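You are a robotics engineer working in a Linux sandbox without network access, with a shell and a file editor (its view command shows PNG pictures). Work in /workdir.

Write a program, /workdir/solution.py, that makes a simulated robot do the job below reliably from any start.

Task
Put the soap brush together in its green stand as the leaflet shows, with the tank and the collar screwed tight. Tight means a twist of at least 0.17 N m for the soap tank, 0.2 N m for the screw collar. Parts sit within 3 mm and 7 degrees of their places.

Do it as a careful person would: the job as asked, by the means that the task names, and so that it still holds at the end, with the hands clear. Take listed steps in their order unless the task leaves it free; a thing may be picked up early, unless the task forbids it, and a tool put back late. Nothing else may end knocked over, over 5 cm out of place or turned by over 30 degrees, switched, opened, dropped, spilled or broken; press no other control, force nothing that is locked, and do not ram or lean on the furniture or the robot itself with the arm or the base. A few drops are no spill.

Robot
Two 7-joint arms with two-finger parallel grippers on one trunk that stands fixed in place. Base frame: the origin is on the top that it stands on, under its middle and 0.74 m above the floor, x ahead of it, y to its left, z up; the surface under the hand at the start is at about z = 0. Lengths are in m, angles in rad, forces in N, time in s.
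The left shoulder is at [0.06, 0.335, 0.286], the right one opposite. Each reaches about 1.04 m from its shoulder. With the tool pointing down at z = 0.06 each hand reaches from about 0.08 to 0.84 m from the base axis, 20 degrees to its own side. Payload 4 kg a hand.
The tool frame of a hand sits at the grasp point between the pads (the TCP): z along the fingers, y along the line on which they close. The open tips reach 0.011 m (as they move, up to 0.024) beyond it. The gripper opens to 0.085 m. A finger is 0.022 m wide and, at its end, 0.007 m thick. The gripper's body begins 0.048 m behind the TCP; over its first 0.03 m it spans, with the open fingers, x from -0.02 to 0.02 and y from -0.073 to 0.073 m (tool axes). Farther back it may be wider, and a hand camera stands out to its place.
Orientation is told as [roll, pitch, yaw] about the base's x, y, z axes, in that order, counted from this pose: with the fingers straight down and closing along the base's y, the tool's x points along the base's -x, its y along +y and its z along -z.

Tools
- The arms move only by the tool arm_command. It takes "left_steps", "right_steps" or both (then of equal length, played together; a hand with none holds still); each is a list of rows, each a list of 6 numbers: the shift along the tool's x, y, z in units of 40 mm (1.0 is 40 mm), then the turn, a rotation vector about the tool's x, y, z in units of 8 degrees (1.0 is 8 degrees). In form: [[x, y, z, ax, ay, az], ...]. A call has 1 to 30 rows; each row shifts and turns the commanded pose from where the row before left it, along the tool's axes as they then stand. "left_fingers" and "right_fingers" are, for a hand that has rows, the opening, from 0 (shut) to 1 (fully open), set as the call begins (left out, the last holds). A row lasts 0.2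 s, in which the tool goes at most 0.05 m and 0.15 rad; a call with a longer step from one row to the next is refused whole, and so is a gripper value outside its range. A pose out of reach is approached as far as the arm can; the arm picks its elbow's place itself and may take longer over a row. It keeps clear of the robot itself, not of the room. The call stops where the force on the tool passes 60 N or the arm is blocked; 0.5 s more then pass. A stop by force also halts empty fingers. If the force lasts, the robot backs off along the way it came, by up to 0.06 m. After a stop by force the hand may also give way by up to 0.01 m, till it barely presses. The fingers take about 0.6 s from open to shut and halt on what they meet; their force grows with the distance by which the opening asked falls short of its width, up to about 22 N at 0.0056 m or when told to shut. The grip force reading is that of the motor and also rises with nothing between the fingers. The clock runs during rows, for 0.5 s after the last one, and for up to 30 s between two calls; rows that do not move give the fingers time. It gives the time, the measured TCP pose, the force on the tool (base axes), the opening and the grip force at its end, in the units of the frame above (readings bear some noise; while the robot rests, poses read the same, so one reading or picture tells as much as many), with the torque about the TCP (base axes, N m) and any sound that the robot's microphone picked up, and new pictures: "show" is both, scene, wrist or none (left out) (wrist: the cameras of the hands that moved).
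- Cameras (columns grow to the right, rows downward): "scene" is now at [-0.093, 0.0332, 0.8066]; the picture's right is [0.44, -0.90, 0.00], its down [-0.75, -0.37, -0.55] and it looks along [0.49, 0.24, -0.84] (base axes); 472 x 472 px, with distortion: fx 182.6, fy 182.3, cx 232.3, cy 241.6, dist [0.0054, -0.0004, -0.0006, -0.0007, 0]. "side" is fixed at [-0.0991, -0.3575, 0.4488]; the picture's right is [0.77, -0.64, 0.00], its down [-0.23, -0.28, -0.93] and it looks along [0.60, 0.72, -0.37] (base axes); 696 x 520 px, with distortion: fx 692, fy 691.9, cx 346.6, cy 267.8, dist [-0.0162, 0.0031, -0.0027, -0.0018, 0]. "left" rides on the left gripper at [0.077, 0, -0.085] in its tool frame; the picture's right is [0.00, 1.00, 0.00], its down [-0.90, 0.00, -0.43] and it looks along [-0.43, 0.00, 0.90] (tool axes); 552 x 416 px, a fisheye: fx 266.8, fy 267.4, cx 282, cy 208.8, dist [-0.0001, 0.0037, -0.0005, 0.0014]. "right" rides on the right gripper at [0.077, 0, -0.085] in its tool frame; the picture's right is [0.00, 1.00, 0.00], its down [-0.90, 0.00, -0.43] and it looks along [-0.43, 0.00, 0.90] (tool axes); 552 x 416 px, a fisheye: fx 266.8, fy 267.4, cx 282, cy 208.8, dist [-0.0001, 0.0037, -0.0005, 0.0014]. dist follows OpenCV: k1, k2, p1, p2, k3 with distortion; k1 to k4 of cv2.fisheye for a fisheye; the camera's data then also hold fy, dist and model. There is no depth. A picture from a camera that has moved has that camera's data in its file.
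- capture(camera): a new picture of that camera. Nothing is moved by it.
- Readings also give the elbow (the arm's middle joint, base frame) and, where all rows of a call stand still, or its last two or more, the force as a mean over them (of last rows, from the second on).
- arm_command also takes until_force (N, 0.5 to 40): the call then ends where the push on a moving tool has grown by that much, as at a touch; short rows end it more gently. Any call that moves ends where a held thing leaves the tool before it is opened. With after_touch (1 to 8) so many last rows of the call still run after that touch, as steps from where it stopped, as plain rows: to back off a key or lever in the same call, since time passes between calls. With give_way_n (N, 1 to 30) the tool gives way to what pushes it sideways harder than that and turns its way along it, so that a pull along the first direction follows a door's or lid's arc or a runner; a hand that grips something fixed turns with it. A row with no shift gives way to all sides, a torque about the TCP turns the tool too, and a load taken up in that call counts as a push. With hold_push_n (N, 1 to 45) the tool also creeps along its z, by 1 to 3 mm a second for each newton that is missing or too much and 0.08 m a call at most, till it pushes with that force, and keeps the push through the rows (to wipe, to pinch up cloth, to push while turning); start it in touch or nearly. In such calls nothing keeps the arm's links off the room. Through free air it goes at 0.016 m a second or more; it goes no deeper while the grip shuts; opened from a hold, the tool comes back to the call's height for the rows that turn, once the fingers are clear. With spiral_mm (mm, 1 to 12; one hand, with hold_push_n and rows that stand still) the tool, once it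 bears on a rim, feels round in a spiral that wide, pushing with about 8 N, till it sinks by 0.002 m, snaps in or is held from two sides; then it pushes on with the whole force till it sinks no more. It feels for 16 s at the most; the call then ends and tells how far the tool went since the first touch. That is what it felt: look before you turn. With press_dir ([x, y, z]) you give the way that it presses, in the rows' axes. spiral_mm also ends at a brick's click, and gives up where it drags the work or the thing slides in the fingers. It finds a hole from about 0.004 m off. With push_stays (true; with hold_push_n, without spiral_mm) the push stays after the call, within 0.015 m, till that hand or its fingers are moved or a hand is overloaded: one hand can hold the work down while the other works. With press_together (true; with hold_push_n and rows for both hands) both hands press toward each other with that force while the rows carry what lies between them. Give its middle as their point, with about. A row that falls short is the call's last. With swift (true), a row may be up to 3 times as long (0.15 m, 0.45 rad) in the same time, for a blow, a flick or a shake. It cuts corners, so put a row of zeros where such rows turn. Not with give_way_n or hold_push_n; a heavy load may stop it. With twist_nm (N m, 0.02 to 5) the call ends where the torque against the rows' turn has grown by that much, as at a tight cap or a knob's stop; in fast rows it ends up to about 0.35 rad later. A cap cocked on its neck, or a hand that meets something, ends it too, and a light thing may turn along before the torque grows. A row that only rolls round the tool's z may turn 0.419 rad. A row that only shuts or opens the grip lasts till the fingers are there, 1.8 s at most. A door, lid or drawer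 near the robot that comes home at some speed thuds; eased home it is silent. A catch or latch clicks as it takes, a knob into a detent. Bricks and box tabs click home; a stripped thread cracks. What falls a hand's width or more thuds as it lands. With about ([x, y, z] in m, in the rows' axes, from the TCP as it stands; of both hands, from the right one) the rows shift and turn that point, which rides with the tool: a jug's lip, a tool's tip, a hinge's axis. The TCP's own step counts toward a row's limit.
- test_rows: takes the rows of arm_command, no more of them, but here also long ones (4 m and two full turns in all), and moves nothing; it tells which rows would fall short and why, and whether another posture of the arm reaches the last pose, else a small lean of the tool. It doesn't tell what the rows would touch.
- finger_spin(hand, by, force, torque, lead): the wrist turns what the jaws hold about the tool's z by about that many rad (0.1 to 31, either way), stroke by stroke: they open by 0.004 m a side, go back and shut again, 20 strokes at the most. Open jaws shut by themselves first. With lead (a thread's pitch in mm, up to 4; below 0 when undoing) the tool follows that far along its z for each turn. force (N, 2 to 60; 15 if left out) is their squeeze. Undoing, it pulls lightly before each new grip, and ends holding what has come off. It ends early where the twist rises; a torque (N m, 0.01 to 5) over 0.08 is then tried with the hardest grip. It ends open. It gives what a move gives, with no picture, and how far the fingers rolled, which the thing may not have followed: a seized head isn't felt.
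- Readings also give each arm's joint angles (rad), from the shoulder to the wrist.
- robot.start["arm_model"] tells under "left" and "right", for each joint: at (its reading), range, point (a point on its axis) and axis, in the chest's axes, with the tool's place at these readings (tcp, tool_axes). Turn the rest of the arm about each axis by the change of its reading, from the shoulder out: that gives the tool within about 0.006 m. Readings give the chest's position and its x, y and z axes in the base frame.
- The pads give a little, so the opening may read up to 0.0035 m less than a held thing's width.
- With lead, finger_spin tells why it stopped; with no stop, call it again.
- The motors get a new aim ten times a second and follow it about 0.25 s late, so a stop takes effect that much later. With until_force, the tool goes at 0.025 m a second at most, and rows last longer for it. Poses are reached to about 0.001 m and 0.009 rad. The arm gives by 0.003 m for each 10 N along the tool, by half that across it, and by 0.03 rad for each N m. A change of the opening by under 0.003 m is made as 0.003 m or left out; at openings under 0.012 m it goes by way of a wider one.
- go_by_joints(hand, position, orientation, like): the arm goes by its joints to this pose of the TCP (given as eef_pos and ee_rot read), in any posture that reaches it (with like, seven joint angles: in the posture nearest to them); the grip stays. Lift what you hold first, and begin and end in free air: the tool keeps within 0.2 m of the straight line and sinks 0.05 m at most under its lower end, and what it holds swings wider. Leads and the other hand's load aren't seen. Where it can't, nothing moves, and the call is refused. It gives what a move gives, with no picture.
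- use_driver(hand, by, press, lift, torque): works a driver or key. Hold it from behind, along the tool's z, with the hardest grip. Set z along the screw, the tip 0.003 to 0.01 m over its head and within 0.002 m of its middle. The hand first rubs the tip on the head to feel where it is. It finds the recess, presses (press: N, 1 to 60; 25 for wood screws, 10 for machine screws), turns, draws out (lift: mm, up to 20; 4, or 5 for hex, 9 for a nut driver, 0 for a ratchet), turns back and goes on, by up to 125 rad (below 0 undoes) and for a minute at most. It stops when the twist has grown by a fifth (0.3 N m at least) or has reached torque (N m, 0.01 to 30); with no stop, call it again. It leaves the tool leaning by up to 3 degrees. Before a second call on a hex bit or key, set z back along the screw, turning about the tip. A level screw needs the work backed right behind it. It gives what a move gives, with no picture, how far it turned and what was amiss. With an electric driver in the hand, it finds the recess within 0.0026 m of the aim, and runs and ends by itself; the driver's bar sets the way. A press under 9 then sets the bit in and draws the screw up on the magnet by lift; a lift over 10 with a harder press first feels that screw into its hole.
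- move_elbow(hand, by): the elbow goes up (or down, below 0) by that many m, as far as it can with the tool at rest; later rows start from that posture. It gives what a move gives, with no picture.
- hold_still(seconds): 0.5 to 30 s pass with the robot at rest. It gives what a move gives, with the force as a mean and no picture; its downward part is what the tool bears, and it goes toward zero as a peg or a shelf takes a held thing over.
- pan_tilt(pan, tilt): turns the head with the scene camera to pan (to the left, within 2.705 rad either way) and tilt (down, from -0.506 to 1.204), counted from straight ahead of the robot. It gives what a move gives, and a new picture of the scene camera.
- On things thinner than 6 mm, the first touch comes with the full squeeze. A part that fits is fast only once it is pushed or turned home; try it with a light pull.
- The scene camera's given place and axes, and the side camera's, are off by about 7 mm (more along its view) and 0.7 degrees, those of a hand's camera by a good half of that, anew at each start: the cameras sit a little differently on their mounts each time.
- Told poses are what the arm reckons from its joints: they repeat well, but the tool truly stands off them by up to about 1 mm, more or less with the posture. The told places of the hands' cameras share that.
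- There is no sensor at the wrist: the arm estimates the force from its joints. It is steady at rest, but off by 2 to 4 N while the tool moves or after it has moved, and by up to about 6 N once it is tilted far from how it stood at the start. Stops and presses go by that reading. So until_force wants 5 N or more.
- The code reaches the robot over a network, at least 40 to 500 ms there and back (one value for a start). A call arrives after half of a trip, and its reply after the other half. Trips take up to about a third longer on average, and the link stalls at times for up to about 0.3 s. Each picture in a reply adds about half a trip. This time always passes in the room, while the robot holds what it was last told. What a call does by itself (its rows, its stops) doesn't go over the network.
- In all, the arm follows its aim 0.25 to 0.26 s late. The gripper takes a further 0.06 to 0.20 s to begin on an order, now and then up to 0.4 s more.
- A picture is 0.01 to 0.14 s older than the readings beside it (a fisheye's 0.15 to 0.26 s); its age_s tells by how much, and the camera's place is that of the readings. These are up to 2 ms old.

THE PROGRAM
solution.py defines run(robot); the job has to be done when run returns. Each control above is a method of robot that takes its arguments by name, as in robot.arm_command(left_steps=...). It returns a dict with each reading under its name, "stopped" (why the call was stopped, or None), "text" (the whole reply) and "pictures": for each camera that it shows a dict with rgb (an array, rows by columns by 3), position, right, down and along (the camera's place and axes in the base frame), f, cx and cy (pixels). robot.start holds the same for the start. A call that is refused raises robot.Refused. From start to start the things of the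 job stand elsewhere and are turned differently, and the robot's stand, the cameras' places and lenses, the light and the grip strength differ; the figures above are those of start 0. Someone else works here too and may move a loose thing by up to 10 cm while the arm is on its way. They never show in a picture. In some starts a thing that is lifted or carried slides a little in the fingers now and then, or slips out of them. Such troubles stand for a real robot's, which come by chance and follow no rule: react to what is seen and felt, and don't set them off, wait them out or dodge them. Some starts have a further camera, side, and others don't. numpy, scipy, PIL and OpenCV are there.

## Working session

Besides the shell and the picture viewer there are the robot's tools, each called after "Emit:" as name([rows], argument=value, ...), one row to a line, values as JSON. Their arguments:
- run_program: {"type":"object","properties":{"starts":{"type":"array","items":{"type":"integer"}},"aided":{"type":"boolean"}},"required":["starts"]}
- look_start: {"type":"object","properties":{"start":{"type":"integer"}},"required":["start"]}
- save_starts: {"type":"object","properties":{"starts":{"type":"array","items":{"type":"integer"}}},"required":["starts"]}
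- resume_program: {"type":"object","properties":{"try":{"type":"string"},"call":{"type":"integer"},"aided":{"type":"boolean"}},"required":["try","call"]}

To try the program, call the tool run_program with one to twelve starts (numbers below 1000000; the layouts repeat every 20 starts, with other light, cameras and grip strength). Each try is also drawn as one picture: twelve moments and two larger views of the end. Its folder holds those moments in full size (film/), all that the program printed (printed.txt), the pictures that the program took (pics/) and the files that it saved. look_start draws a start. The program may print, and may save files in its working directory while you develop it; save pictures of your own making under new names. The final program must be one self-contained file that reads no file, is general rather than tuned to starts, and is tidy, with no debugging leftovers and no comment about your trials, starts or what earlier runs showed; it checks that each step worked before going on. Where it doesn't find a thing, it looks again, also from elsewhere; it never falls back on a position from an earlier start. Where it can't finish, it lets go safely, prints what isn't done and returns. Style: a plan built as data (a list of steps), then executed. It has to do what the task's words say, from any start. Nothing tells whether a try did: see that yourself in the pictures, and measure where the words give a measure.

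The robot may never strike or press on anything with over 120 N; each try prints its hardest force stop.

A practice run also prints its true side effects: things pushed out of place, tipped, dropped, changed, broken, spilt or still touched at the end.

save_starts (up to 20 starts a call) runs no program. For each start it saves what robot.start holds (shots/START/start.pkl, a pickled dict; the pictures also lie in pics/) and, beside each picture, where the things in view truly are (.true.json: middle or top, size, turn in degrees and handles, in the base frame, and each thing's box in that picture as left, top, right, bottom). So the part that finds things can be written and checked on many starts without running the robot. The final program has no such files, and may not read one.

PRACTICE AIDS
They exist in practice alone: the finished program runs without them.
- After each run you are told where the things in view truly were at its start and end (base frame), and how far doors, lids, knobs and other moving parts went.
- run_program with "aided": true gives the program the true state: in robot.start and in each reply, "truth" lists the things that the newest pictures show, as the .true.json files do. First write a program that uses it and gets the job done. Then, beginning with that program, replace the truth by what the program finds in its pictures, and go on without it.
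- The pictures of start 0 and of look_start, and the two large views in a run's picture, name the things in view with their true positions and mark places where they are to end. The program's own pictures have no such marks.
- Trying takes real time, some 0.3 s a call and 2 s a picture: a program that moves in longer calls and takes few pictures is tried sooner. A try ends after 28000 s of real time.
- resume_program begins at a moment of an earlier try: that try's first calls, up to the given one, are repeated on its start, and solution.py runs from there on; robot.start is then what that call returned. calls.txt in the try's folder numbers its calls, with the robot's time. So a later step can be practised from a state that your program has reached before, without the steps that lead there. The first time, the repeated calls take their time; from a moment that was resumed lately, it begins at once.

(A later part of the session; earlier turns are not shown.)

```bash
cd /workdir && cat src/g_job.py
```

```text
# ---------------------------------------------------------------- the job

LET_GO, FIND = ("let_go", None), ("find", None)
PLAN = [LET_GO, FIND,
        ("fit", HEAD), ("fit", VALVE), ("fit", SPRING), ("fit", PISTON),
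        ("fit", TANK), ("screw", TANK),
        ("fit", BUTTON),
        ("fit", COLLAR), ("screw", COLLAR)]
ATTEMPTS = {"let_go": 6, "find": 3, "fit": 8, "screw": 6}

SURVEY = [("left", (0.33, 0.36, 0.32), 1.9), ("left", *PARKED["left"]),
          ("right", (0.25, 0.05, 0.30), 2.9), ("right", (0.33, 0.10, 0.30), 1.57), ("right", (0.55, -0.12, 0.35), 0.0),
          ("right", (0.32, -0.05, 0.30), -0.9), ("right", *PARKED["right"]),
          ("left", (0.55, 0.36, 0.35), 0.0), ("left", (0.55, 0.10, 0.35), 0.0), ("left", (0.33, 0.17, 0.30), -1.57)]
WIGGLES = (1 * MM, 1.5 * MM, 2.5 * MM, 3.5 * MM, 3.5 * MM)
FINE_TURN = 0.08


class Job:
    def __init__(self, robot):
        self.rig = Rig(robot)
        self.things = self.rig.things
        self.done = {LET_GO}
        self.failed = defaultdict(list)     # the grasps and holds that each step has begun with
        self.turned = defaultdict(float)    # how far each part has gone on its thread
        self.handled = set()                # the parts that may have fallen over
        self.doubted = set()
        self.tilt = 0.0                     # with which the held part was taken
        self.area = None                    # the outline of the parts' first places, which is surely table

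    @property
    def stack(self):
        """The stand and what is in it, from the bottom up."""
        return [STAND] + [part for part in PARTS if ("fit", part) in self.done]

    @property
    def missing(self):
        return [part for part in PARTS if part not in self.things]

    # ---- looking

    def find(self, _):
        """Surveys the table till every part is found, from new sides each time."""
        first = STAND not in self.things
        views = self.survey(0.0)
        if not first:
            self.follow_stack(views)
            self.review_stack()
        for swing in (None, 0.9, -0.9):
            views += self.survey(swing) if swing else []
            self.sight(views, first)
            for part in [] if first else self.missing:
                self.seek(part, self.likely_places(views, part))
            if first or not self.missing:
                self.rig.room = Room(views, self.things.values())
            if not self.missing:
                self.area = self.area or ConvexHull([thing.foot[:2] for thing in self.things.values()])
                return
        raise Lost(f"the {self.missing[0].name} is nowhere to be seen")

    def survey(self, swing):
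        """Pictures from well above the table; with a swing, from other places and sides."""
        arms, views = dict(zip(HANDS, self.rig.arms)), []
        for arm in arms.values():
            arm.set_opening(FULL_OPENING)
            if not self.rig.room and arm.position[2] < 0.3:
                arm.slide(at(arm.position, 0.32))
        if self.rig.room:
            arms["right"].park()
        for hand, position, heading in SURVEY:
            if swing and position != PARKED[hand][0]:
                position, heading = position + 0.05 * np.array([-0.5, swing, 0]), heading + swing
            with suppress(Trouble) if swing else nullcontext():
                arms[hand].go(position, tool_axes(heading))
                views.append(arms[hand].look())
        return views

    def sight(self, views, first):
        """Places the parts that have not been touched yet, the broad ones first."""
        for part in PARTS if first else set(PARTS) - set(self.stack):
            self.things.pop(part, None)
        parts = [part for part in self.missing if part not in self.handled]
        if first:
            calibrate(views, [])
        self.things |= search(views, [part for part in parts if part.radius > 0.012], self.things.values(), 0.01)
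        if first:
            calibrate(views, list(self.things.values()))
        self.things |= search(views, [part for part in parts if part.radius <= 0.012], self.things.values(), 0.004)

    def likely_places(self, views, part):
        """Where the pictures show something like the part, above all where the table was bare before."""
        def promise(blob):
            return blob[0] * (1 if self.rig.room.distance(at(blob[1], 0.004)[None])[0] > 0.004 else 0.4)

        blobs = sorted(candidates(views, part, self.things.values(), TABLE, True), key=promise, reverse=True)
        return [place for _, place in blobs[:3]]

    def seek(self, part, places):
        """Looks at one place after another from close by, till it sees where and how the part rests."""
        self.handled.add(part)
        for place in places:
            self.things[part], views = standing(part, place), []
            try:
                arm, poses = choose_lookouts(self.rig, at(place, part.size + 0.055))
                self.rig.other(arm).park()
                for pose in poses:
                    arm.go(*pose)
                    views.append(arm.look())
            except Trouble:
                continue
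            finally:
                del self.things[part]
            if thing := search_near(views, part, self.things.values(), place):
                self.things[part] = thing
                return

    def seated(self, part):
        """A part as it should now stand in the stack."""
        lift = 0 if ("screw", part) in self.done else part.thread * MM - sinking(part, self.turned[part])
        return standing(part, self.things[STAND].foot, part.seat * MM + lift)

    def restack(self, xy):
        self.things[STAND] = standing(STAND, xy)
        self.things.update({part: self.seated(part) for part in self.stack})

    def fit_stacked(self, view, part, reach):
        """A part of the stack where the picture shows it, and how well it matches."""
        around = [self.things[other] for other in self.stack if other is not part]
        thing, agreement = fit(view, self.seated(part), reach, around)
        return thing, agreement, overlap(view, thing) if agreement else 0.0

    def locate_stack(self, view, reach=0.006):
        """Sets the stack's place by the highest of its broad parts."""
        part = [part for part in self.stack if part.radius > 0.02][-1]
        thing, agreement, match = self.fit_stacked(view, part, reach)
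        if agreement < 0.4 or match < 0.2:
            raise Lost(f"the {part.name} is not where it stood")
        self.restack(thing.foot)

    def follow_stack(self, views):
        """Moves the stack to where most pictures show it."""
        part = [part for part in self.stack if part.radius > 0.02][-1]
        for reach in (0.01, 0.12):
            fits = [self.fit_stacked(view, part, reach) for view in nearest_views(views, self.things[part].middle)]
            feet = [thing.foot for thing, agreement, match in fits if agreement > 0.35 and match > 0.3]
            if len(feet) > 1:
                return self.restack(np.median(feet, axis=0))
        raise Lost("the stand is nowhere to be seen")

    def shows_seated(self, view, part):
        _, agreement, match = self.fit_stacked(view, part, 0.004 if part is SPRING else 0.0025)
        return agreement > 0.45 and agreement * match > part.least

    def review_stack(self):
        """Looks at the stack from close by, to learn which part is now its highest."""
        arm, poses = choose_lookouts(self.rig, at(self.things[STAND].foot, top_of(self.rig, self.stack) + 0.085))
        self.rig.other(arm).park()
        arm.go(*poses[0])
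        view = arm.look()
        self.locate_stack(view)
        coming = PARTS[len(self.stack):][:1]
        if coming and coming[0] not in self.things and self.shows_seated(view, coming[0]):
            self.done.add(("fit", coming[0]))
        while self.stack[-1].radius < 0.02 and not self.shows_seated(view, self.stack[-1]):
            self.things.pop(self.stack[-1])
            self.done.remove(("fit", self.stack[-1]))
        self.restack(self.things[STAND].foot)

    def check_loose(self, view, target=None):
        """Sets the target's place by the picture, and sees that the loose parts round it haven't been moved."""
        for part, thing in self.things.items():
            others = [other for other in self.things.values() if other is not thing]
            if part is target:
                self.things[part], agreement = fit(view, thing, 0.006, others)
                if agreement < 0.3 or agreement * overlap(view, self.things[part]) < 0.1:
                    raise Lost(f"the {part.name} is not where it stood")
            elif part not in self.stack and (target, part) not in self.doubted and self.rig.in_sight(view, thing):
                fitted, agreement = fit(view, thing, 0.005)
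                if agreement and agreement * overlap(view, fitted) < 0.07:
                    self.doubted.add((target, part))
                    raise Lost(f"the {part.name} is not where it stood")

    # ---- putting a part in its place

    def stand_up(self, part):
        """Brings a fallen part a step nearer to standing upright."""
        lift = choose_lift(self.rig, self.things[part], self.failed["lift", part])
        self.failed["lift", part].append(lift)
        self.pick(lift.arm, part, lift.tilt, lambda thing: fallen_poses(thing, lift.bearing, lift.tilt))
        self.failed["lift", part].pop()
        self.set_down(lift.arm, lift.end_tilt)

    def fit(self, part):
        for _ in range(4):
            if self.things[part].lean:
                self.stand_up(part)
        if self.things[part].lean:
            raise Trouble(f"the {part.name} does not stay upright")
        grasp = choose_grasp(self.rig, self.things[part], self.stack, self.failed["fit", part])
        self.failed["fit", part].append(grasp)
        arm = grasp.arm
        self.pick(arm, part, grasp.tilt, lambda thing: pick_poses(thing, grasp.pick_heading, grasp.tilt))
        self.insert(arm, part, grasp)
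        self.release(arm, 0.05 + part.height / 2 + max(top_of(self.rig, self.stack) - self.seated(part).foot[2], 0))
        view = arm.look()
        if part.radius < 0.02:
            self.locate_stack(view)
        if not self.shows_seated(view, part):
            raise Lost(f"the {part.name} is not seen in its place")
        self.done.add(("fit", part))
        self.restack(self.things[STAND].foot)
        self.locate_stack(view)

    def pick(self, arm, part, tilt, poses_for):
        """Takes a loose part after two looks, and lifts it."""
        self.rig.other(arm).park()
        self.handled.add(part)
        position, axes, opening = poses_for(self.things[part])[0]
        arm.set_opening(opening)
        arm.go(position, axes)
        self.check_loose(arm.look(), part)
        arm.slide(*poses_for(self.things[part])[1])
        self.check_loose(arm.look(), part)
        _, (over, axes, _), (position, _, opening) = poses_for(self.things[part])
        if np.linalg.norm(over - arm.aim[0]) > 1.5 * MM:
            arm.slide(over)
        if arm.slide(position, axes, opening, until_force=8) and arm.position[2] > position[2] + 2 * MM:
            raise Lost(f"the fingers met something on their way to the {part.name}")
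        arm.set_opening(part.grip)
        thing = self.things.pop(part)
        arm.load, self.tilt = Thing(part, axes.T @ (thing.foot - position), axes.T @ thing.axis), tilt
        if not arm.grips(part):
            arm.load = None
            raise Lost(f"the fingers did not close on the {part.name}")
        arm.rise(0.075)

    def check_load(self, arm, view):
        """Sees that the held part still sits in the fingers as it was taken."""
        part = arm.load.part
        if not arm.grips(part):
            raise Lost(f"the {part.name} has slipped out of the fingers")
        if misfit(view, Thing(part, view.tcp + view.tool @ arm.load.foot, view.tool @ arm.load.axis)) > 1.09:
            raise Trouble(f"the {part.name} has slid in the fingers")

    def insert(self, arm, part, grasp):
        """Brings the held part over the stack and feels it down into its seat."""
        def poses():
            return place_poses(part, self.things[STAND].foot, top_of(self.rig, self.stack),
                               grasp.place_heading, grasp.tilt)

        arm.go(*poses()[0][:2])
        view = arm.look()
        self.check_load(arm, view)
        self.locate_stack(view)
        _, (over, axes, _), (seat, _, _) = poses()
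        arm.slide(over, axes)
        for radius in (*WIGGLES, None):
            arm.slide(seat - 0.003 * UP, step=0.0025, until_force=6)
            height = arm.position[2]
            if not arm.grips(part):
                raise Lost(f"the {part.name} has slipped out of the fingers")
            if height < seat[2] + min(part.guide / 2, 4.5) * MM:
                return
            if radius:
                arm.wiggle(radius, 0.0025)
                if height - arm.position[2] < 0.0015:
                    arm.rise(0.004)
        raise Trouble(f"the {part.name} does not go down into its seat")

    def release(self, arm, lift):
        arm.load = None
        arm.set_opening(arm.width + 0.016)
        arm.rise(lift)

    def set_down(self, arm, tilt):
        """Sets the held part on a free spot of the table, and sees how it has come to rest."""
        part, (position, axes) = arm.load.part, choose_spot(arm, tilt, self.area)
        place = position + axes @ arm.load.middle
        arm.go(position + 0.06 * UP, axes)
        arm.slide(position + 0.02 * UP)
        for _ in range(3):
            if arm.position[2] > position[2] + 1 * MM:
                arm.slide(position - 0.004 * UP, step=0.0025, until_force=6)
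        self.release(arm, part.size + 0.03)
        self.seek(part, [place])
        if part not in self.things:
            raise Lost(f"the {part.name} is not where it was set down")

    # ---- screwing a part tight

    def screw(self, part):
        hold = choose_hold(self.rig, part, self.stack, self.failed["screw", part])
        self.failed["screw", part].append(hold)
        holder, turner = hold.holder, self.rig.other(hold.holder)
        turner.park()
        self.take_hold(holder, hold)
        turner.set_opening(wide(part))
        turner.travel(hold.turner_posture)
        self.locate_stack(turner.look())
        position, axes = turner_pose(part, self.things[STAND].foot, hold.turner_heading, self.turned[part])
        turner.slide(position + 0.04 * UP, axes)
        if turner.slide(position, axes, narrow(part), until_force=8) and turner.position[2] > position[2] + 2 * MM:
            raise Lost(f"the fingers met something on their way to the {part.name}")
        self.tighten(part, hold)
        turner.slide(turner.aim[0] + 0.08 * UP, opening=narrow(part))
        turner.park()
        above, _, back, _ = holder_poses(self.things[STAND].foot, top_of(self.rig, self.stack), hold.heading)
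        holder.slide(*back)
        holder.slide(*above)
        self.locate_stack(holder.look())
        self.done.add(("screw", part))

    def take_hold(self, holder, hold):
        """Grips the bristle head from the side, so that it can't turn."""
        holder.set_opening(FULL_OPENING)
        holder.travel(hold.holder_posture)
        view = holder.look()
        self.locate_stack(view)
        self.check_loose(view)
        above, _, back, round_ = holder_poses(self.things[STAND].foot, top_of(self.rig, self.stack), hold.heading)
        holder.slide(*above[:2])
        for position, axes, _ in (back, round_):
            if holder.slide(position, axes, until_force=8) and np.linalg.norm(holder.position - position) > 2 * MM:
                raise Lost("the fingers met something on their way to the bristle head")
        holder.set_opening(HEAD.grip)
        if not holder.grips(HEAD):
            raise Lost("the fingers did not close on the bristle head")

    def twist(self, holder):
        """The clockwise torque about the brush's axis that the resting hand feels."""
        arm = holder.position - self.things[STAND].foot
        return -(holder.reading("torque") + np.cross(arm, holder.reading("wrist_force")))[2]

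    def tighten(self, part, hold):
        """Turns in strokes, and toward the thread's end in small steps, till the holding hand feels the twist."""
        holder, turner, heading = hold.holder, self.rig.other(hold.holder), hold.turner_heading
        xy, length = self.things[STAND].foot, part.thread * MM / PITCH * 2 * math.pi
        slack = []
        while self.turned[part] < 1.75 * length:
            turner.slide(*turner_pose(part, xy, heading, self.turned[part]), narrow(part))
            slack.append(self.twist(holder))
            before, rolled = self.turned[part], 0.0
            while rolled < hold.stroke - FINE_TURN:
                step = np.clip(length - 0.9 - self.turned[part], FINE_TURN, hold.stroke - rolled)
                position, axes = turner_pose(part, xy, heading - rolled - step, before + rolled + step)
                turner.slide(position - 0.5 * MM * UP, axes, None if rolled else part.grip, twist_nm=0.6)
                if not (turner.grips(part) and holder.grips(HEAD)):
                    raise Lost(f"the {part.name} is no longer between the fingers")
                rolled = max(rolled + 0.02, wrap(heading - math.atan2(turner.axes[1, 0], turner.axes[0, 0])))
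                self.turned[part] = before + rolled
                spare = np.interp(self.turned[part] - length, (0.5, 2), (0.18, 0.08))   # weak fingers slip sooner
                if self.feels(holder, np.mean(slack[-5:]) + part.tight + spare):
                    if self.turned[part] < length - 0.8 * math.pi:
                        raise Trouble(f"the {part.name} binds before it is down")
                    return
        raise Trouble(f"the {part.name} turns without getting tight")

    def feels(self, holder, twist):
        """Whether the holding hand feels this twist, and still does in the mean of more readings."""
        readings = [self.twist(holder)]
        while np.mean(readings) > twist and len(readings) < 3:
            self.rig.readings = self.rig.robot.hold_still(seconds=0.5)
            readings.append(self.twist(holder))
        return np.mean(readings) > twist

    # ---- after a setback

    def let_go(self, _=None):
        """Frees the hands, the higher one first, and takes them well above the table."""
        for arm in sorted(self.rig.arms, key=lambda arm: -arm.position[2]):
            if arm.load and arm.width < arm.load.part.grip + 0.0008:
                arm.load = None
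            if arm.position[2] < 0.17:
                opening = None if arm.load else min(FULL_OPENING, arm.width + 0.014)
                arm.command([STILL], opening)
                arm.slide(at(arm.position, 0.17), until_force=20)
            if arm.load:
                self.set_down(arm, self.tilt)
            with suppress(Trouble):
                arm.park()
        if self.missing:
            self.done.discard(FIND)


def run(robot):
    job, setbacks = Job(robot), Counter()
    while step := next((step for step in PLAN if step not in job.done), None):
        verb, part = step
        if setbacks[step] == ATTEMPTS[verb]:
            break
        try:
            getattr(job, verb)(part)
            job.done.add(step)
        except (Trouble, robot.Refused) as trouble:
            print(f"Setback: {trouble}.")
            setbacks[step] += 1
            job.done -= {LET_GO, FIND} if isinstance(trouble, Lost) else {LET_GO}
    with suppress(Trouble, robot.Refused):
        job.let_go()
    undone = [f"{verb} the {part.name}" for verb, part in PLAN if part and (verb, part) not in job.done]
    print(f"Not done: {', '.join(undone)}." if undone else "The brush is put together and screwed tight.")
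```

```bash
cd /workdir && cat src/a_geometry.py src/b_parts.py
```

```text
import math
from collections import Counter, defaultdict
from contextlib import nullcontext, suppress
from dataclasses import dataclass
from functools import cache, cached_property
from itertools import combinations, pairwise, product

import cv2
import numpy as np
from scipy import ndimage
from scipy.optimize import least_squares
from scipy.spatial import ConvexHull
from scipy.spatial.transform import Rotation

MM = 0.001
UP = np.array([0.0, 0.0, 1.0])
HANDS = ("left", "right")
HEADINGS = np.arange(24) * math.pi / 12


class Trouble(Exception):
    """A step cannot be carried out as things stand."""


class Lost(Trouble):
    """Something is not where it was thought to be."""


# ---------------------------------------------------------------- geometry

ZERO_TOOL = np.diag([-1.0, 1.0, -1.0])
FULL_OPENING = 0.085
UPPER, LINKS = 10, 20       # so many of an arm's spheres stand for its upper arm, and for all but its hand


def axes_from_angles(angles):
    return Rotation.from_euler("xyz", angles).as_matrix() @ ZERO_TOOL


def angles_from_axes(axes):
    return Rotation.from_matrix(axes @ ZERO_TOOL).as_euler("xyz")


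def level(heading):
    return np.array([math.cos(heading), math.sin(heading), 0.0])


def tool_axes(heading, tilt=0.0):
    """Fingers down with the camera toward `heading`; `tilt` swings the fingers up toward that side."""
    x = math.cos(tilt) * level(heading) + math.sin(tilt) * UP
    z = math.sin(tilt) * level(heading) - math.cos(tilt) * UP
    return np.column_stack([x, np.cross(z, x), z])


def at(xy, z):
    return np.array([xy[0], xy[1], z], float)


def wrap(angle):
    return (angle + math.pi) % (2 * math.pi) - math.pi


def unit(vectors):
    return vectors / np.maximum(np.linalg.norm(vectors, axis=-1, keepdims=True), 1e-12)


def across_axis(axis, angles):
    """Unit vectors all round an axis."""
    first = unit(np.cross(axis, [1.0, 0.0, 0.0] if abs(axis[0]) < 0.8 else [0.0, 1.0, 0.0]))
    return np.outer(np.cos(angles), first) + np.outer(np.sin(angles), np.cross(axis, first))


def tip_reach(opening):
    """How far the fingertips stand beyond the TCP; they move on an arc as they close."""
    return math.sqrt(0.0575 ** 2 - (opening / 2 - 0.0057) ** 2) - 0.033


class Kinematics:
    """Forward and inverse kinematics of one arm, from the robot's own model."""

    def __init__(self, start, hand):
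        model = start["arm_model"][hand]
        chest, origin = np.array(start["chest axes"], float).T, np.array(start["chest position"], float)
        self.zero, self.limits = np.array(model["at"]), np.array(model["range"])
        self.points = np.array(model["point"]) @ chest.T + origin
        self.axes = np.array(model["axis"]) @ chest.T
        self.axes /= np.linalg.norm(self.axes, axis=1)[:, None]
        self.cross = [np.cross(np.eye(3), axis) for axis in self.axes]
        self.tcp = chest @ np.array(model["tcp"]) + origin
        self.tool = Rotation.from_matrix(chest @ np.array(model["tool_axes"]).T).as_matrix()
        tcp, _, joints, _ = self.forward(np.zeros(7))
        self.shoulder = joints[1]
        self.upper, self.fore, self.hand = np.diff([joints[1, 2], joints[3, 2], joints[5, 2], tcp[2]])

    def forward(self, q):
        """TCP, tool axes, and a point and the axis of every joint."""
        turn, shift = np.eye(3), np.zeros(3)
        joints, axes = np.zeros((7, 3)), np.zeros((7, 3))
        for i, (angle, k) in enumerate(zip(q - self.zero, self.cross)):
            joints[i], axes[i] = turn @ self.points[i] + shift, turn @ self.axes[i]
            turn = turn @ (np.eye(3) + math.sin(angle) * k + (1 - math.cos(angle)) * k @ k)
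            shift = joints[i] - turn @ self.points[i]
        return turn @ self.tcp + shift, turn @ self.tool, joints, axes

    def margin(self, q):
        return min((q - self.limits[:, 0]).min(), (self.limits[:, 1] - q).min())

    def refine(self, position, axes, q):
        """The posture next to q, with the same elbow roll, that gives the pose; None if there is none."""
        q, free = np.array(q, float), [0, 1, 3, 4, 5, 6]
        for _ in range(12):
            tcp, tool, joints, directions = self.forward(q)
            error = np.r_[position - tcp, 0.15 * np.cross(tool.T, axes.T).sum(axis=0)]
            if np.linalg.norm(error) < 2e-4:
                return q
            jacobian = np.vstack([np.cross(directions, tcp - joints).T, 0.3 * directions.T])[:, free]
            step = jacobian.T @ np.linalg.solve(jacobian @ jacobian.T + 2e-5 * np.eye(6), error)
            q[free] += step * min(1.0, 0.4 / np.abs(step).max())
        return None

    def postures(self, position, axes):
        """Elbow-up postures for a pose, the one with the least wrist roll first."""
        wrist = position - self.hand * axes[:, 2] - self.shoulder
        bend = (wrist @ wrist - self.upper ** 2 - self.fore ** 2) / (2 * self.upper * self.fore)
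        if abs(bend) >= 1:
            return []
        q = np.zeros(7)
        q[0] = math.atan2(wrist[1], wrist[0]) * np.sign(self.axes[0, 2])
        q[3] = math.acos(bend)
        q[1] = math.atan2(math.hypot(*wrist[:2]), wrist[2]) - math.atan2(
            self.fore * math.sin(q[3]), self.upper + self.fore * bend)
        _, tool, _, directions = self.forward(q)
        m = tool.T @ axes
        signs = np.sign([directions[4] @ tool[:, 2], directions[5] @ tool[:, 1], directions[6] @ tool[:, 2]])
        roll, pitch = math.atan2(m[1, 2], m[0, 2]), math.acos(np.clip(m[2, 2], -1, 1))
        spin = math.atan2(m[2, 1], -m[2, 0])
        found = []
        for wrist_angles in ([roll, pitch, spin], [roll + math.pi, -pitch, spin + math.pi]):
            q[4:] = wrap(signs * wrist_angles)
            solved = self.refine(position, axes, q) if self.margin(q) > -0.05 else None
            if solved is not None and self.margin(solved) > 0.03:
                found.append(solved)
        return sorted(found, key=lambda posture: abs(posture[4]))

    def swings(self, position, axes):
        """The elbow-up postures for a pose, and those with the elbow swung to either side."""
        for upright in self.postures(position, axes):
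            yield upright
            for swing in (0.3, -0.3):
                posture = upright
                for _ in range(3):
                    posture = self.refine(position, axes, posture + swing * np.eye(7)[2])
                    if posture is None or self.margin(posture) < 0.05:
                        break
                    yield posture


def hand_spheres(opening):
    """Rows of (x, y, z, radius) in the tool frame that cover the gripper and its camera."""
    tip, pad = tip_reach(opening), opening / 2 + 0.004
    half = [(x, pad, tip - back, 0.007) for back in (0.005, 0.016) for x in (-0.005, 0.005)]
    half += [(0, pad + 0.006, tip - 0.034, 0.014), (0, 0.7 * pad + 0.02, -0.042, 0.018),
             (0, 0.044 + 0.12 * opening, -0.065, 0.021), (0, 0.015, -0.07, 0.024), (0, 0.018, -0.098, 0.038)]
    middle = [(0, 0, -0.135, 0.046), (0.077, 0, -0.098, 0.026), (0.055, 0, -0.125, 0.028)]
    return np.array(half + [(x, -y, z, r) for x, y, z, r in half] + middle)


def link_spheres(joints, tcp):
    """Spheres over an arm from its shoulder down to the gripper's flange."""
    shoulder, elbow, wrist = joints[1::2]
    centres = np.vstack([np.linspace(shoulder, elbow, UPPER, endpoint=False), np.linspace(elbow, wrist, 7),
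                         wrist + np.outer([0.15, 0.3, 0.43], tcp - wrist)])
    return np.column_stack([centres, [0.062] * (LINKS - 3) + [0.052] * 3])


def placed(spheres, position, axes):
    return np.column_stack([spheres[:, :3] @ axes.T + position, spheres[:, 3]])


def gap_between(first, second):
    apart = np.linalg.norm(first[:, None, :3] - second[None, :, :3], axis=2)
    return (apart - first[:, None, 3] - second[None, :, 3]).min()


# ---------------------------------------------------------------- the parts

@dataclass(frozen=True, eq=False)
class Part:
    """A turned shape. Its sizes are in mm; heights count from its own foot, `seat` from the table."""

    name: str
    outline: tuple          # half cross-section as (radius, height) corners
    tint: tuple             # its warmth and greenness, less those of the table
    least: float            # a poorer match of this shape and tint is something else
    seat: float             # height of its foot in the finished brush
    width: float = 0.0      # between the pads when it is held
    tips: float = 0.0       # height of the fingertips when it is held
    guide: float = 0.0      # how far it goes down into or over the part below it
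    waist: float = 0.0      # the height at which the fingertips aim when it has fallen over
    leans: tuple = (90, 180)    # how far its axis is off upright when it has fallen over, degrees
    underside: tuple = ()   # a further tint that it shows when it has fallen over
    thread: float = 0.0     # how far it sinks while it is screwed home
    tight: float = 0.0      # the twist that it needs, N m
    grip: float = 0.0       # the opening that is asked for to hold it, m; only a soft part is spared the full squeeze

    @property
    def radius(self):
        return max(r for r, _ in self.outline) * MM

    @property
    def height(self):
        return max(z for _, z in self.outline) * MM

    @property
    def size(self):
        """How high it reaches at most, however it rests."""
        return max(self.height, 2 * self.radius)


STAND = Part("stand", ((0, 0), (38, 0), (38, 22), (30, 22), (28, 19), (28, 6), (0, 6)),
             tint=(-0.48, 0.15), least=0.2, seat=0)
HEAD = Part("bristle head", ((0, 0), (25.5, 0), (25.5, 22), (27, 22), (27, 28), (19, 30), (19, 38), (8.1, 37.6),
                             (7.7, 28.5), (0, 28.5)),
            tint=(-0.75, -0.13), least=0.3, seat=6, width=53.4, tips=21, guide=16, waist=21,
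            underside=(-0.2, -0.015))
VALVE = Part("soap valve", ((0, 0), (7, 0), (7.2, 16), (3.7, 16), (3.8, 24.5), (0, 24.5)),
             tint=(0.5, 0), least=0.11, seat=34, width=13.9, tips=11, guide=10, waist=14, leans=(90,))
SPRING = Part("pump spring", ((5, 0), (6.6, 0), (6.6, 26), (5, 26)),
              tint=(-0.16, -0.015), least=0.16, seat=50, width=12.9, tips=12, guide=8, waist=14, leans=(90,))
PISTON = Part("pump piston", ((7.7, 0), (9.7, 0), (9.7, 12), (5.2, 12.7), (5.3, 27.7), (0, 27.7), (0, 10), (7.7, 10)),
              tint=(-0.2, -0.015), least=0.25, seat=66, width=19.1, tips=2, guide=10, waist=14, leans=(105, 180))
TANK = Part("soap tank", ((21, 0), (26, 0), (26, 41), (16.7, 44), (16.7, 52), (10.5, 52), (10.5, 42), (21, 40)),
            tint=(-0.45, -0.03), least=0.25, seat=34, width=51.6, tips=20, guide=4.4, waist=24, thread=6, tight=0.17)
BUTTON = Part("pump button", ((0, 0), (16.4, 0), (16.4, 2), (11.2, 2.5), (11.2, 17.6), (8.5, 20.3), (0, 20.3)),
              tint=(-0.05, 0.35), least=0.22, seat=86, width=21, tips=7, guide=7, waist=15, leans=(108, 180), grip=0.0185)
COLLAR = Part("screw collar", ((18.7, 0), (22, 0), (22, 14), (12.4, 14), (12.4, 12.5), (18.7, 12.5)),
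              tint=(-0.65, -0.13), least=0.3, seat=78, width=43.5, tips=3, guide=4.4, waist=13, thread=6, tight=0.2)
PARTS = (STAND, HEAD, VALVE, SPRING, PISTON, TANK, BUTTON, COLLAR)
PITCH = 3 * MM


@dataclass
class Thing:
    """A part where it is: the middle of its foot, and its axis from foot to top."""

    part: Part
    foot: np.ndarray
    axis: np.ndarray

    @property
    def middle(self):
        return self.foot + self.axis * self.part.height / 2

    @property
    def lean(self):
        return math.acos(np.clip(self.axis[2], -1, 1))

    @property
    def lies(self):
        return abs(self.axis[2]) < 0.9

    @property
    def heading(self):
        return math.atan2(self.axis[1], self.axis[0])

    @property
    def bottom(self):
        """The height of its lowest point."""
        return self.foot[2] + min(z * self.axis[2] - r * math.sin(self.lean) for r, z in self.part.outline) * MM

    def shifted(self, shift):
        return Thing(self.part, self.foot + shift, self.axis)

    def distance(self, points):
        """From each point to the cylinder that encloses the part."""
        offset = points - self.middle
        along = offset @ self.axis
        across = np.linalg.norm(offset - along[:, None] * self.axis, axis=1)
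        gaps = np.stack([across - self.part.radius, np.abs(along) - self.part.height / 2])
        return np.linalg.norm(np.maximum(gaps, 0), axis=0) + np.minimum(gaps.max(axis=0), 0)

    def spheres(self):
        """Rows of (x, y, z, radius) that fill the enclosing cylinder."""
        size = min(self.part.radius, self.part.height / 2, 0.012)
        ring = (self.part.radius - size) * across_axis(self.axis, np.arange(8) * math.pi / 4)
        centres = np.vstack([self.foot + self.axis * z + ring for z in (size, self.part.height - size)])
        return np.column_stack([centres, np.full(len(centres), 1.2 * size)])


def standing(part, xy, z=0.0):
    return Thing(part, at(xy, z), UP)


def resting(part, xy, lean, heading):
    """A part on the table with its middle over a point, its top leaning toward `heading`."""
    thing = Thing(part, np.zeros(3), math.sin(lean) * level(heading) + math.cos(lean) * UP)
    return thing.shifted(at(xy[:2] - thing.middle[:2], -thing.bottom))
```

```bash
cd /workdir && cat src/e_motion.py src/f_plans.py
```

```text
# ---------------------------------------------------------------- motion

ROW_SHIFT, ROW_TURN = 0.04, math.radians(8)
STILL = [0.0] * 6
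PARKED = {"left": ((0.33, 0.64, 0.34), 1.4), "right": ((0.33, -0.48, 0.34), -1.4)}
FENCE = np.array([(1, 0, 0.693), (0.894, 0.447, 0.787), (0, 1, 0.8), (0, -1, 0.66)])     # a x + b y stays under c
DETOUR = np.array([0.5, 0.3, 0.2, 0.4, 0.5, 0.5, 0.3])     # how far a detour strays, by joint


class Rig:
    """The robot, its latest readings, and what is known of the table."""

    def __init__(self, robot):
        self.robot, self.readings = robot, robot.start
        self.arms = [Arm(self, hand) for hand in HANDS]
        self.room, self.things, self.dice = None, {}, np.random.default_rng(0)
        head = np.array(robot.start["pictures"]["scene"]["position"])
        mast = [(*(head * t), 0.036) for t in np.linspace(0, 1, 21)]
        posts = [(*at(arm.kinematics.shoulder, z), 0.058) for arm in self.arms for z in np.linspace(0.03, 0.3, 8)]
        self.trunk = np.array(mast + posts)

    def other(self, arm):
        return self.arms[1 - self.arms.index(arm)]

    def clearance(self, spheres, ignore=()):
        """The least gap between these spheres and the room, the trunk or a part."""
        centres = spheres[:, :3]
        gaps = [thing.distance(centres) for part, thing in self.things.items() if part not in ignore]
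        gaps.append(self.room.distance(centres) if self.room else centres[:, 2] - Room.TALLEST)
        gaps.append((FENCE[:, 2] - centres[:, :2] @ FENCE[:, :2].T).min(axis=1))
        return min((np.min(gaps, axis=0) - spheres[:, 3]).min(), gap_between(spheres, self.trunk))

    def in_sight(self, view, thing):
        """Whether a thing stands near the camera with nothing between them."""
        line = np.linspace(thing.middle + 0.03 * unit(view.place - thing.middle), view.place, 20)
        spheres = np.column_stack([line, np.full(len(line), thing.part.radius)])
        return view.worth(thing.middle) > 4 and self.clearance(spheres, [thing.part]) > -0.003


class Arm:
    def __init__(self, rig, hand):
        self.rig, self.hand = rig, hand
        self.kinematics = Kinematics(rig.robot.start, hand)
        self.camera = Camera(rig.robot.start["pictures"][hand], self.position, self.axes)
        self.aim = (self.position, self.axes)
        self.load = None        # the held part as a Thing in the tool frame
        self.refused = []       # the hops, from posture to posture, that the robot would not make

    def reading(self, name):
        return np.array(self.rig.readings[f"{self.hand}_{name}"], float)

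    position = property(lambda self: self.reading("eef_pos"))
    axes = property(lambda self: axes_from_angles(self.reading("ee_rot")))
    joints = property(lambda self: self.reading("joint angles"))
    width = property(lambda self: float(self.reading("width")))
    parked = property(lambda self: np.linalg.norm(self.position - PARKED[self.hand][0]) < 0.02)

    def spheres(self, posture, opening=None):
        """The arm, the hand and its load at a posture."""
        tcp, axes, joints, _ = self.kinematics.forward(posture)
        hand = hand_spheres(self.width if opening is None else opening)
        if self.load:
            hand = np.vstack([hand, self.load.spheres()])
        return np.vstack([link_spheres(joints, tcp), placed(hand, tcp, axes)])

    def grips(self, part):
        if self.load and abs(self.load.axis[1]) > 0.7:      # by its ends
            return 0.7 * part.height < self.width < part.height + 0.004
        return part.width * MM - 0.0017 < self.width < 2 * part.radius + 0.003

    def look(self):
        picture = self.rig.robot.capture(camera=self.hand)["pictures"][self.hand]
        return View(picture, self.camera, self.position, self.axes, self.width)

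    def command(self, rows, opening=None, **stops):
        """Sets the fingers if asked, then plays rows, 30 to a call; returns why they were stopped, or None."""
        options = dict(stops)
        if opening is not None:
            rows = [STILL, *rows]
            options[f"{self.hand}_fingers"] = float(np.clip(opening / FULL_OPENING, 0, 1))
        for first in range(0, len(rows), 30):
            options[f"{self.hand}_steps"] = np.array(rows[first:first + 30], float).tolist()
            self.rig.readings = self.rig.robot.arm_command(**options)
            if self.rig.readings["stopped"]:
                break
        return self.rig.readings["stopped"]

    def set_opening(self, opening):
        if abs(opening - self.width) > 0.002:
            self.command([STILL], opening)

    def slide(self, position, axes=None, opening=None, step=0.04, via=(), **stops):
        """A straight move with a steady turn from the pose last commanded; tells whether one of `stops` ended it."""
        start, start_axes = self.aim
        axes = start_axes if axes is None else axes
        rows = [row for ends in pairwise([self.aim, *via, (position, axes)]) for row in rows_between(*ends, step)]
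        stopped = self.command(rows, opening, **stops)
        self.aim = (position, axes)
        if stopped:
            way = unit(position - start)
            self.aim = (start + way * (way @ (self.position - start)),
                        axes if np.allclose(axes, start_axes, atol=0.03) else self.axes)
        if np.linalg.norm(self.aim[0] - self.position) > 0.008 or stopped and not stops:
            self.aim = (self.position, self.axes)
            raise Trouble(f"the {self.hand} hand fell short of its aim ({stopped or 'out of reach'})")
        return bool(stopped)

    def rise(self, by, **options):
        return self.slide(self.aim[0] + by * UP, **options)

    def wiggle(self, radius, press):
        """Goes once round a small circle, aimed this much lower than the tool stands."""
        position, axes = self.aim
        circle = [radius * level(angle) - press * UP for angle in np.arange(7) * math.pi / 3]
        shifts = np.diff([np.zeros(3), *circle, -press * UP], axis=0)
        stopped = self.command([np.r_[axes.T @ shift / ROW_SHIFT, 0, 0, 0] for shift in shifts])
        self.aim = (self.position if stopped else position - press * UP, axes)

    def raised(self, posture, height):
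        """A like posture with the tool at that height, drawn in or out as far as the reach asks."""
        tcp, axes, _, _ = self.kinematics.forward(posture)
        if tcp[2] >= height:
            return posture
        outward = at(tcp - self.kinematics.shoulder, 0)
        toward_middle = unit(outward) * np.sign(0.45 - np.linalg.norm(outward))
        for give in (0, 0.05, 0.1, 0.15):
            lifted = self.kinematics.refine(at(tcp, height) + give * toward_middle, axes, posture)
            if lifted is not None and self.kinematics.margin(lifted) > 0.03 and abs(lifted - posture).max() < 1.5:
                return lifted
        return posture

    def routes(self, start, goal):
        """Ways to a posture, the simplest first: straight, over ever higher, then by ever wider detours."""
        ends = [(self.raised(start, height), self.raised(goal, height))
                for height in (0.0, 0.13, 0.17, 0.22, 0.28, 0.34, 0.42)]
        for leave, arrive in ends:
            yield [start, leave, arrive, goal]
        dice, (low, high) = self.rig.dice, self.kinematics.limits.T
        for spread in np.linspace(0.2, 1.0, 4000):
            leave, arrive = (ends[dice.integers(len(ends))][k] for k in (0, 1))
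            shares = np.sort(dice.random((dice.integers(1, 3), 1)), axis=0)
            detours = leave + shares * (arrive - leave) + spread * DETOUR * dice.normal(size=(len(shares), 7))
            detours[:, 1] = np.maximum(detours[:, 1] - 0.5 * spread, -0.3)
            yield [start, leave, *np.clip(detours, low + 0.1, high - 0.1), arrive, goal]

    def route(self, goal):
        """Hops of the joints to a posture: the simplest way that keeps clear of everything."""
        other = self.rig.other(self)
        other_arm = other.spheres(other.joints)

        def gap(spheres):
            return min(self.rig.clearance(spheres[UPPER:]), gap_between(spheres, other_arm),
                       gap_between(spheres[LINKS:], spheres[:UPPER]), min(spheres[:, 2] - spheres[:, 3]))

        ends = [(spheres, gap(spheres)) for spheres in map(self.spheres, (self.joints, goal))]

        @cache
        def clear(posture):
            spheres = self.spheres(np.array(posture))
            wanted = [end_gap - 0.005 + 0.1 * max(np.abs(spheres - end).max() - 0.03, 0) for end, end_gap in ends]
            return gap(spheres) >= min(0.02, *wanted)

        for stops in self.routes(self.joints, goal):
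            hops = steps_along(stops, 0.7, 3.2)
            for posture in hops[:-1]:       # a pose with the wrist straight doesn't tell the posture
                posture[5] = math.copysign(max(abs(posture[5]), 0.2), posture[5])
            legs = pairwise([stops[0], *hops])
            if any(np.allclose(leg, refused, atol=0.25) for leg, refused in product(legs, self.refused)):
                continue
            if all(clear(tuple(q)) for step in (4, 0.32, 0.04) for q in steps_along([stops[0], *hops], step, 6 * step)):
                return hops
        raise Trouble(f"the {self.hand} arm has no clear way")

    def hop(self, posture):
        tcp, axes, _, _ = self.kinematics.forward(posture)
        self.rig.readings = self.rig.robot.go_by_joints(
            hand=self.hand, position=tcp.tolist(), orientation=angles_from_axes(axes).tolist(), like=posture.tolist())
        self.aim = (self.position, self.axes) if self.rig.readings["stopped"] else (tcp, axes)
        if self.rig.readings["stopped"]:
            raise Trouble(f"the {self.hand} arm was {self.rig.readings['stopped']}")

    def travel(self, goal):
        """Goes to a posture by a clear way; with a load, at a gentle pace as long as the hand points down."""
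        for _ in range(4):
            stops = [self.joints, *self.route(goal)]
            if self.load and len(stops) > 1 and all(q[5] > 0.5 and abs(q[4]) < 0.8 for q in stops):
                *via, end = (self.kinematics.forward(posture)[:2] for posture in steps_along(stops, 0.15, 0.8))
                self.slide(*end, step=0.022, via=via)
                return
            try:
                for leg in pairwise(stops):
                    self.hop(leg[1])
                return
            except self.rig.robot.Refused:
                self.refused.append(leg)
        raise Trouble(f"the {self.hand} arm is refused every way")

    def go(self, position, axes):
        postures = self.kinematics.postures(np.array(position, float), axes)
        if not postures:
            raise Trouble(f"a place is out of the {self.hand} hand's reach")
        self.travel(postures[0])

    def park(self):
        position, heading = PARKED[self.hand]
        if not self.parked:
            self.go(position, tool_axes(heading))


def rows_between(start, goal, step):
    """Rows for a straight move with a steady turn from one pose to another."""
    (position, axes), (goal_position, goal_axes) = start, goal
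    turn = Rotation.from_matrix(axes.T @ goal_axes).as_rotvec()
    count = max(1, math.ceil(np.linalg.norm(goal_position - position) / step), math.ceil(np.linalg.norm(turn) / 0.14))
    shifts = np.diff(np.linspace(position, goal_position, count + 1).round(4), axis=0)      # the arm aims in 0.1 mm
    return [np.r_[Rotation.from_rotvec(-turn * k / count).apply(shift @ axes) / ROW_SHIFT, turn / count / ROW_TURN]
            for k, shift in enumerate(shifts)]


def steps_along(stops, step, roll_step):
    """Postures after the first stop, by way of the others, with no joint turning by more than a step."""
    steps = []
    for start, goal in zip(stops, stops[1:]):
        change = np.abs(goal - start)
        if change.max() > 0.002:
            steps += list(np.linspace(start, goal, math.ceil(max(change[:6].max() / step, change[6] / roll_step)) + 1)[1:])
    return steps


# ---------------------------------------------------------------- choosing grasps

TILTS = (0.0, 0.2, -0.2, 0.35, -0.35)
AMPLE = 0.015           # a gap that needs no bettering
LOOK_BACK = 0.04        # with a part in hand the camera looks from this far aside
HOLDER_TILT, HOLDER_TIPS, HOLDER_REACH = 1.187, 0.0245, 0.009
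TURNER_TIPS = 0.068     # lower fingertips would meet those of the holding hand
FLATTEST = 1.24         # the most tilt with which a hand can set a part on the table
STROKES = ((0.55, 1.1), (0.6, 0.55), (-0.05, 0.55))     # where a stroke begins, from the holder's heading, and its length


def wide(part):
    """An opening between whose fingers the camera sees the part."""
    return min(FULL_OPENING, part.width * MM + 0.026)


def narrow(part):
    """An opening that just passes over the part."""
    return part.width * MM + 0.014


def grip_pose(part, foot, heading, tilt):
    """Where the tool holds a standing part."""
    axes = tool_axes(heading, tilt)
    height = max(part.tips * MM, 0.002 + 0.011 * abs(math.sin(tilt)))
    return foot + height * UP - tip_reach(part.width * MM) * axes[:, 2], axes


def pick_poses(thing, heading, tilt):
    """(position, axes, opening) well over a part, just over it and round it."""
    part = thing.part
    position, axes = grip_pose(part, thing.foot, heading, tilt)
    over = position + (part.height - part.tips * MM) * UP
    return [(over + 0.06 * UP, axes, wide(part)), (over + 0.012 * UP, axes, wide(part)), (position, axes, narrow(part))]


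def fallen_poses(thing, bearing, tilt):
    """Like poses for a part that has fallen over; `bearing` counts from the way its top points."""
    part, axes = thing.part, tool_axes(thing.heading + bearing, tilt)
    waist, span = thing.foot + part.waist * MM * thing.axis, 2 * part.radius
    if abs(axes[:, 1] @ thing.axis) > 0.7:      # by its ends, the pads flush with one side
        waist, span = thing.middle + max(0.011 - part.radius, 0) * level(thing.heading + bearing), part.height
    depth = min(0.006, (waist[2] - 0.0015 - 0.011 * abs(math.sin(tilt))) / math.cos(tilt))
    position = waist + (depth - tip_reach(part.width * MM)) * axes[:, 2]
    over = position + (2 * thing.middle[2] - waist[2] + 0.008) * UP
    opening = min(FULL_OPENING, span + 0.026)
    return [(over + 0.06 * UP, axes, opening), (over + 0.012 * UP, axes, opening), (position, axes, span + 0.014)]


def rest_pose(load, xy, axes):
    """Where the tool is when its load, or a fingertip, comes down on a spot of the table."""
    thing = Thing(load.part, axes @ load.foot, axes @ load.axis)
    fingertips = tip_reach(load.part.width * MM) * axes[2, 2] - 0.011 * abs(axes[2, 0])
    return at(xy[:2] - thing.middle[:2], -min(thing.bottom, fingertips))


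def place_poses(part, xy, top, heading, tilt):
    """(position, axes, opening) with a held part beside the stack, over it and on it."""
    position, axes = grip_pose(part, at(xy, 0), heading, tilt)
    return [(position + (top + 0.03) * UP - LOOK_BACK * level(heading), axes, narrow(part)),
            (position + (top + 0.012) * UP, axes, narrow(part)),
            (position + (part.seat + part.thread) * MM * UP, axes, narrow(part))]


def holder_poses(xy, top, heading):
    """The poses on the way to holding the seated bristle head from the side, just over the stand's rim."""
    axes = tool_axes(heading, HOLDER_TILT)
    corner = at(xy, HOLDER_TIPS) + HOLDER_REACH * level(heading)
    position = corner + 0.011 * axes[:, 0] - tip_reach(HEAD.width * MM) * axes[:, 2]
    back = position - 0.02 * level(heading)
    return [(place, axes, FULL_OPENING) for place in (back + (top + 0.01) * UP, back + 0.04 * UP, back, position)]


def sinking(part, turned):
    return min(part.thread * MM, turned / (2 * math.pi) * PITCH)


def turner_pose(part, xy, heading, turned=0.0):
    """Where the tool holds a part that has been turned so far on its thread."""
    tips = max(TURNER_TIPS, (part.seat + part.thread + part.tips) * MM - sinking(part, turned))
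    return at(xy, tips + tip_reach(part.width * MM)), tool_axes(heading)


def follow(arm, poses, ignore, first=None):
    """Like postures for a run of poses, and the least gap that they leave; no postures if one is out of reach."""
    postures = arm.kinematics.postures(*poses[0][:2])[:1] if first is None else [first]
    for position, axes, _ in poses[1:] if postures else ():
        postures.append(arm.kinematics.refine(position, axes, postures[-1]))
        if postures[-1] is None or arm.kinematics.margin(postures[-1]) < 0.05:
            return [], 0.0
    gaps = [arm.rig.clearance(arm.spheres(posture, pose[2])[UPPER:], ignore) for posture, pose in zip(postures, poses)]
    return postures, min(gaps, default=0.0)


def ways(arm, poses_for, ignore):
    """(merit, heading, first posture) for each heading at which the arm can take a run of poses."""
    found = []
    for heading in HEADINGS:
        postures, gap = follow(arm, poses_for(heading), ignore)
        if postures:
            margin = min(map(arm.kinematics.margin, postures))
            found.append((min(gap, AMPLE) + 0.05 * min(gap, 0.04) + 0.002 * min(margin, 0.5), heading, postures[0]))
    return found


def best_of(options, failed, complaint):
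    """The option of most merit, unlike those that have failed, among those that leave room enough."""
    options = [option for option in options if option.merit > -0.02]
    if not options:
        raise Trouble(complaint)
    return max(options, key=lambda option: option.merit - 0.004 * sum(map(option.resembles, failed)))


@dataclass
class Grasp:
    """How a part is taken and how it is put in its place."""

    merit: float
    arm: Arm
    tilt: float
    pick_heading: float
    place_heading: float

    def resembles(self, other):
        return self.arm is other.arm and abs(wrap(self.pick_heading - other.pick_heading)) < 0.5


def choose_grasp(rig, thing, stack, failed):
    """The roomiest and quickest way to bring a thing to the stack, unlike the ways that have failed."""
    part, xy, top = thing.part, rig.things[STAND].foot, top_of(rig, stack)
    grasps = []
    for tilt in TILTS:
        for arm in rig.arms:
            picks = ways(arm, lambda heading: pick_poses(thing, heading, tilt), [part])
            places = picks and ways(arm, lambda heading: place_poses(part, xy, top, heading, tilt), [*stack, part])
            for (pick_merit, pick_heading, a), (place_merit, place_heading, b) in product(picks, places):
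                effort = abs(a[6] - arm.joints[6]) + 2 * abs(a[6] - b[6]) + 4 * arm.parked + 40 * abs(tilt)
                merit = min(pick_merit, place_merit) - 0.0005 * effort
                grasps.append(Grasp(merit, arm, tilt, pick_heading, place_heading))
        if any(grasp.merit > AMPLE - 0.005 for grasp in grasps):
            break
    return best_of(grasps, failed, f"no hand has room to take the {part.name}")


@dataclass
class Lift:
    """How a fallen part is taken, and the tilt with which it is then set down."""

    merit: float
    arm: Arm
    bearing: float
    tilt: float
    end_tilt: float

    def resembles(self, other):
        return (self.arm, self.bearing) == (other.arm, other.bearing)


def choose_lift(rig, thing, failed):
    """The roomiest way to turn a fallen part toward upright, or else to move it to where there is more room."""
    lifts = []
    for arm, bearing, tilt in product(rig.arms, HEADINGS[::6 if thing.lies else 1], (-0.5, *TILTS)):
        postures, gap = follow(arm, fallen_poses(thing, bearing, tilt), [thing.part])
        wanted = tilt + (thing.lean if thing.lies else math.pi / 2)
        turns = wanted < FLATTEST + 0.35 and not (thing.lies and bearing)
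        if postures:
            merit = min(gap, 0.008) - (0.005 * abs(wanted - FLATTEST) if turns else 0.007 + 0.005 * abs(tilt))
            merit += 0.002 * min(0.5, *map(arm.kinematics.margin, postures)) - 0.0005 * arm.parked
            lifts.append(Lift(merit, arm, bearing, tilt, min(wanted, FLATTEST) if turns else tilt))
    return best_of(lifts, failed, f"no hand has room to take the fallen {thing.part.name}")


def choose_spot(arm, tilt, area):
    """The pose in which to set the held part down with this tilt: near by, well within the area, with room all round."""
    rig, size, poses = arm.rig, arm.load.part.size, []
    for spot in TABLE[::15, ::15].reshape(-1, 3):
        def poses_for(heading):
            axes = tool_axes(heading, tilt)
            return [(rest_pose(arm.load, spot, axes) + rise * UP, axes, size + 0.016) for rise in (0.06, 0)]

        depth = -(area.equations @ [*spot[:2], 1]).max()
        room = depth > 0 and min(rig.clearance(np.array([[*at(spot, 0.01), size / 2]])), 0.05)
        for merit, heading, posture in ways(arm, poses_for, []) if room > 0.015 else ():
            effort = abs(posture - arm.joints)[:6].sum() + 0.2 * abs(posture[6] - arm.joints[6]) + 3 * (posture[5] < 0.6)
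            if merit > 0.002:
                poses.append((merit + 0.4 * room + 0.1 * min(depth, 0.05) - 0.003 * effort, poses_for(heading)[1][:2]))
    if not poses:
        raise Trouble("there is no free spot on the table")
    return max(poses, key=lambda pose: pose[0])[1]


@dataclass
class Hold:
    """How one hand holds the brush while the other screws a part on, and the postures in which they begin."""

    merit: float
    holder: Arm
    heading: float
    holder_posture: np.ndarray
    turner_heading: float
    turner_posture: np.ndarray
    stroke: float

    def resembles(self, other):
        return self.holder is other.holder and abs(wrap(self.heading - other.heading)) < 0.3


def choose_hold(rig, part, stack, failed):
    """The roomiest way for both hands to screw a part on, unlike the ways that have failed."""
    xy, top = rig.things[STAND].foot, top_of(rig, stack)
    holds = []
    for holder, heading in product(rig.arms, np.arange(36) * math.pi / 18):
        turner = rig.other(holder)
        for lead, stroke in STROKES:
            poses = [(*turner_pose(part, xy, heading + lead - stroke * share), narrow(part)) for share in (0, 0.5, 1)]
            turning, turner_gap = follow(turner, [(poses[0][0] + 0.08 * UP, *poses[0][1:]), *poses], stack)
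            if turning:
                break
        poses = holder_poses(xy, top, heading)
        for first in holder.kinematics.swings(*poses[0][:2]) if turning else ():
            holding, holder_gap = follow(holder, poses, stack, first)
            if holding:
                between = min(arms_gap(holder.spheres(holding[-1]), turner.spheres(q)) for q in turning)
                merit = min(turner_gap, holder_gap, between - 0.01, 0.03) + 0.01 * stroke
                merit += 0.03 * min(0.2, *map(holder.kinematics.margin, holding))
                merit -= 0.005 * abs(first[2]) + 0.004 * abs(first[4])
                holds.append(Hold(merit, holder, heading, first, heading + lead, turning[0], stroke))
    return best_of(holds, failed, "the hands have no room to hold and turn the brush")


def arms_gap(first, second):
    """The least gap between the spheres of two arms, but for that from hand to hand."""
    return min(gap_between(first[:LINKS], second), gap_between(first, second[:LINKS]))


def choose_lookouts(rig, lowest):
    """A hand and two poses, at or over a point, from which it looks straight down from different sides."""
    found = [(merit - 0.1 * rise - 0.0005 * (abs(posture[6] - arm.joints[6]) + 8 * arm.parked), arm, heading, rise)
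             for arm, rise in product(rig.arms, (0, 0.04, 0.09)) for merit, heading, posture
             in ways(arm, lambda heading: [(lowest + rise * UP, tool_axes(heading), arm.width)], [])]
    pairs = [(a, b) for a, b in combinations(sorted(found, key=lambda way: -way[0]), 2)
             if a[1] is b[1] and abs(wrap(a[2] - b[2])) > 2]
    if not pairs:
        raise Trouble("a place is out of reach")
    pair = max(pairs, key=lambda pair: pair[0][0] + pair[1][0])
    return pair[0][1], [(lowest + rise * UP, tool_axes(heading)) for _, _, heading, rise in pair]


def top_of(rig, stack):
    return max(rig.things[part].foot[2] + part.height for part in stack)
```

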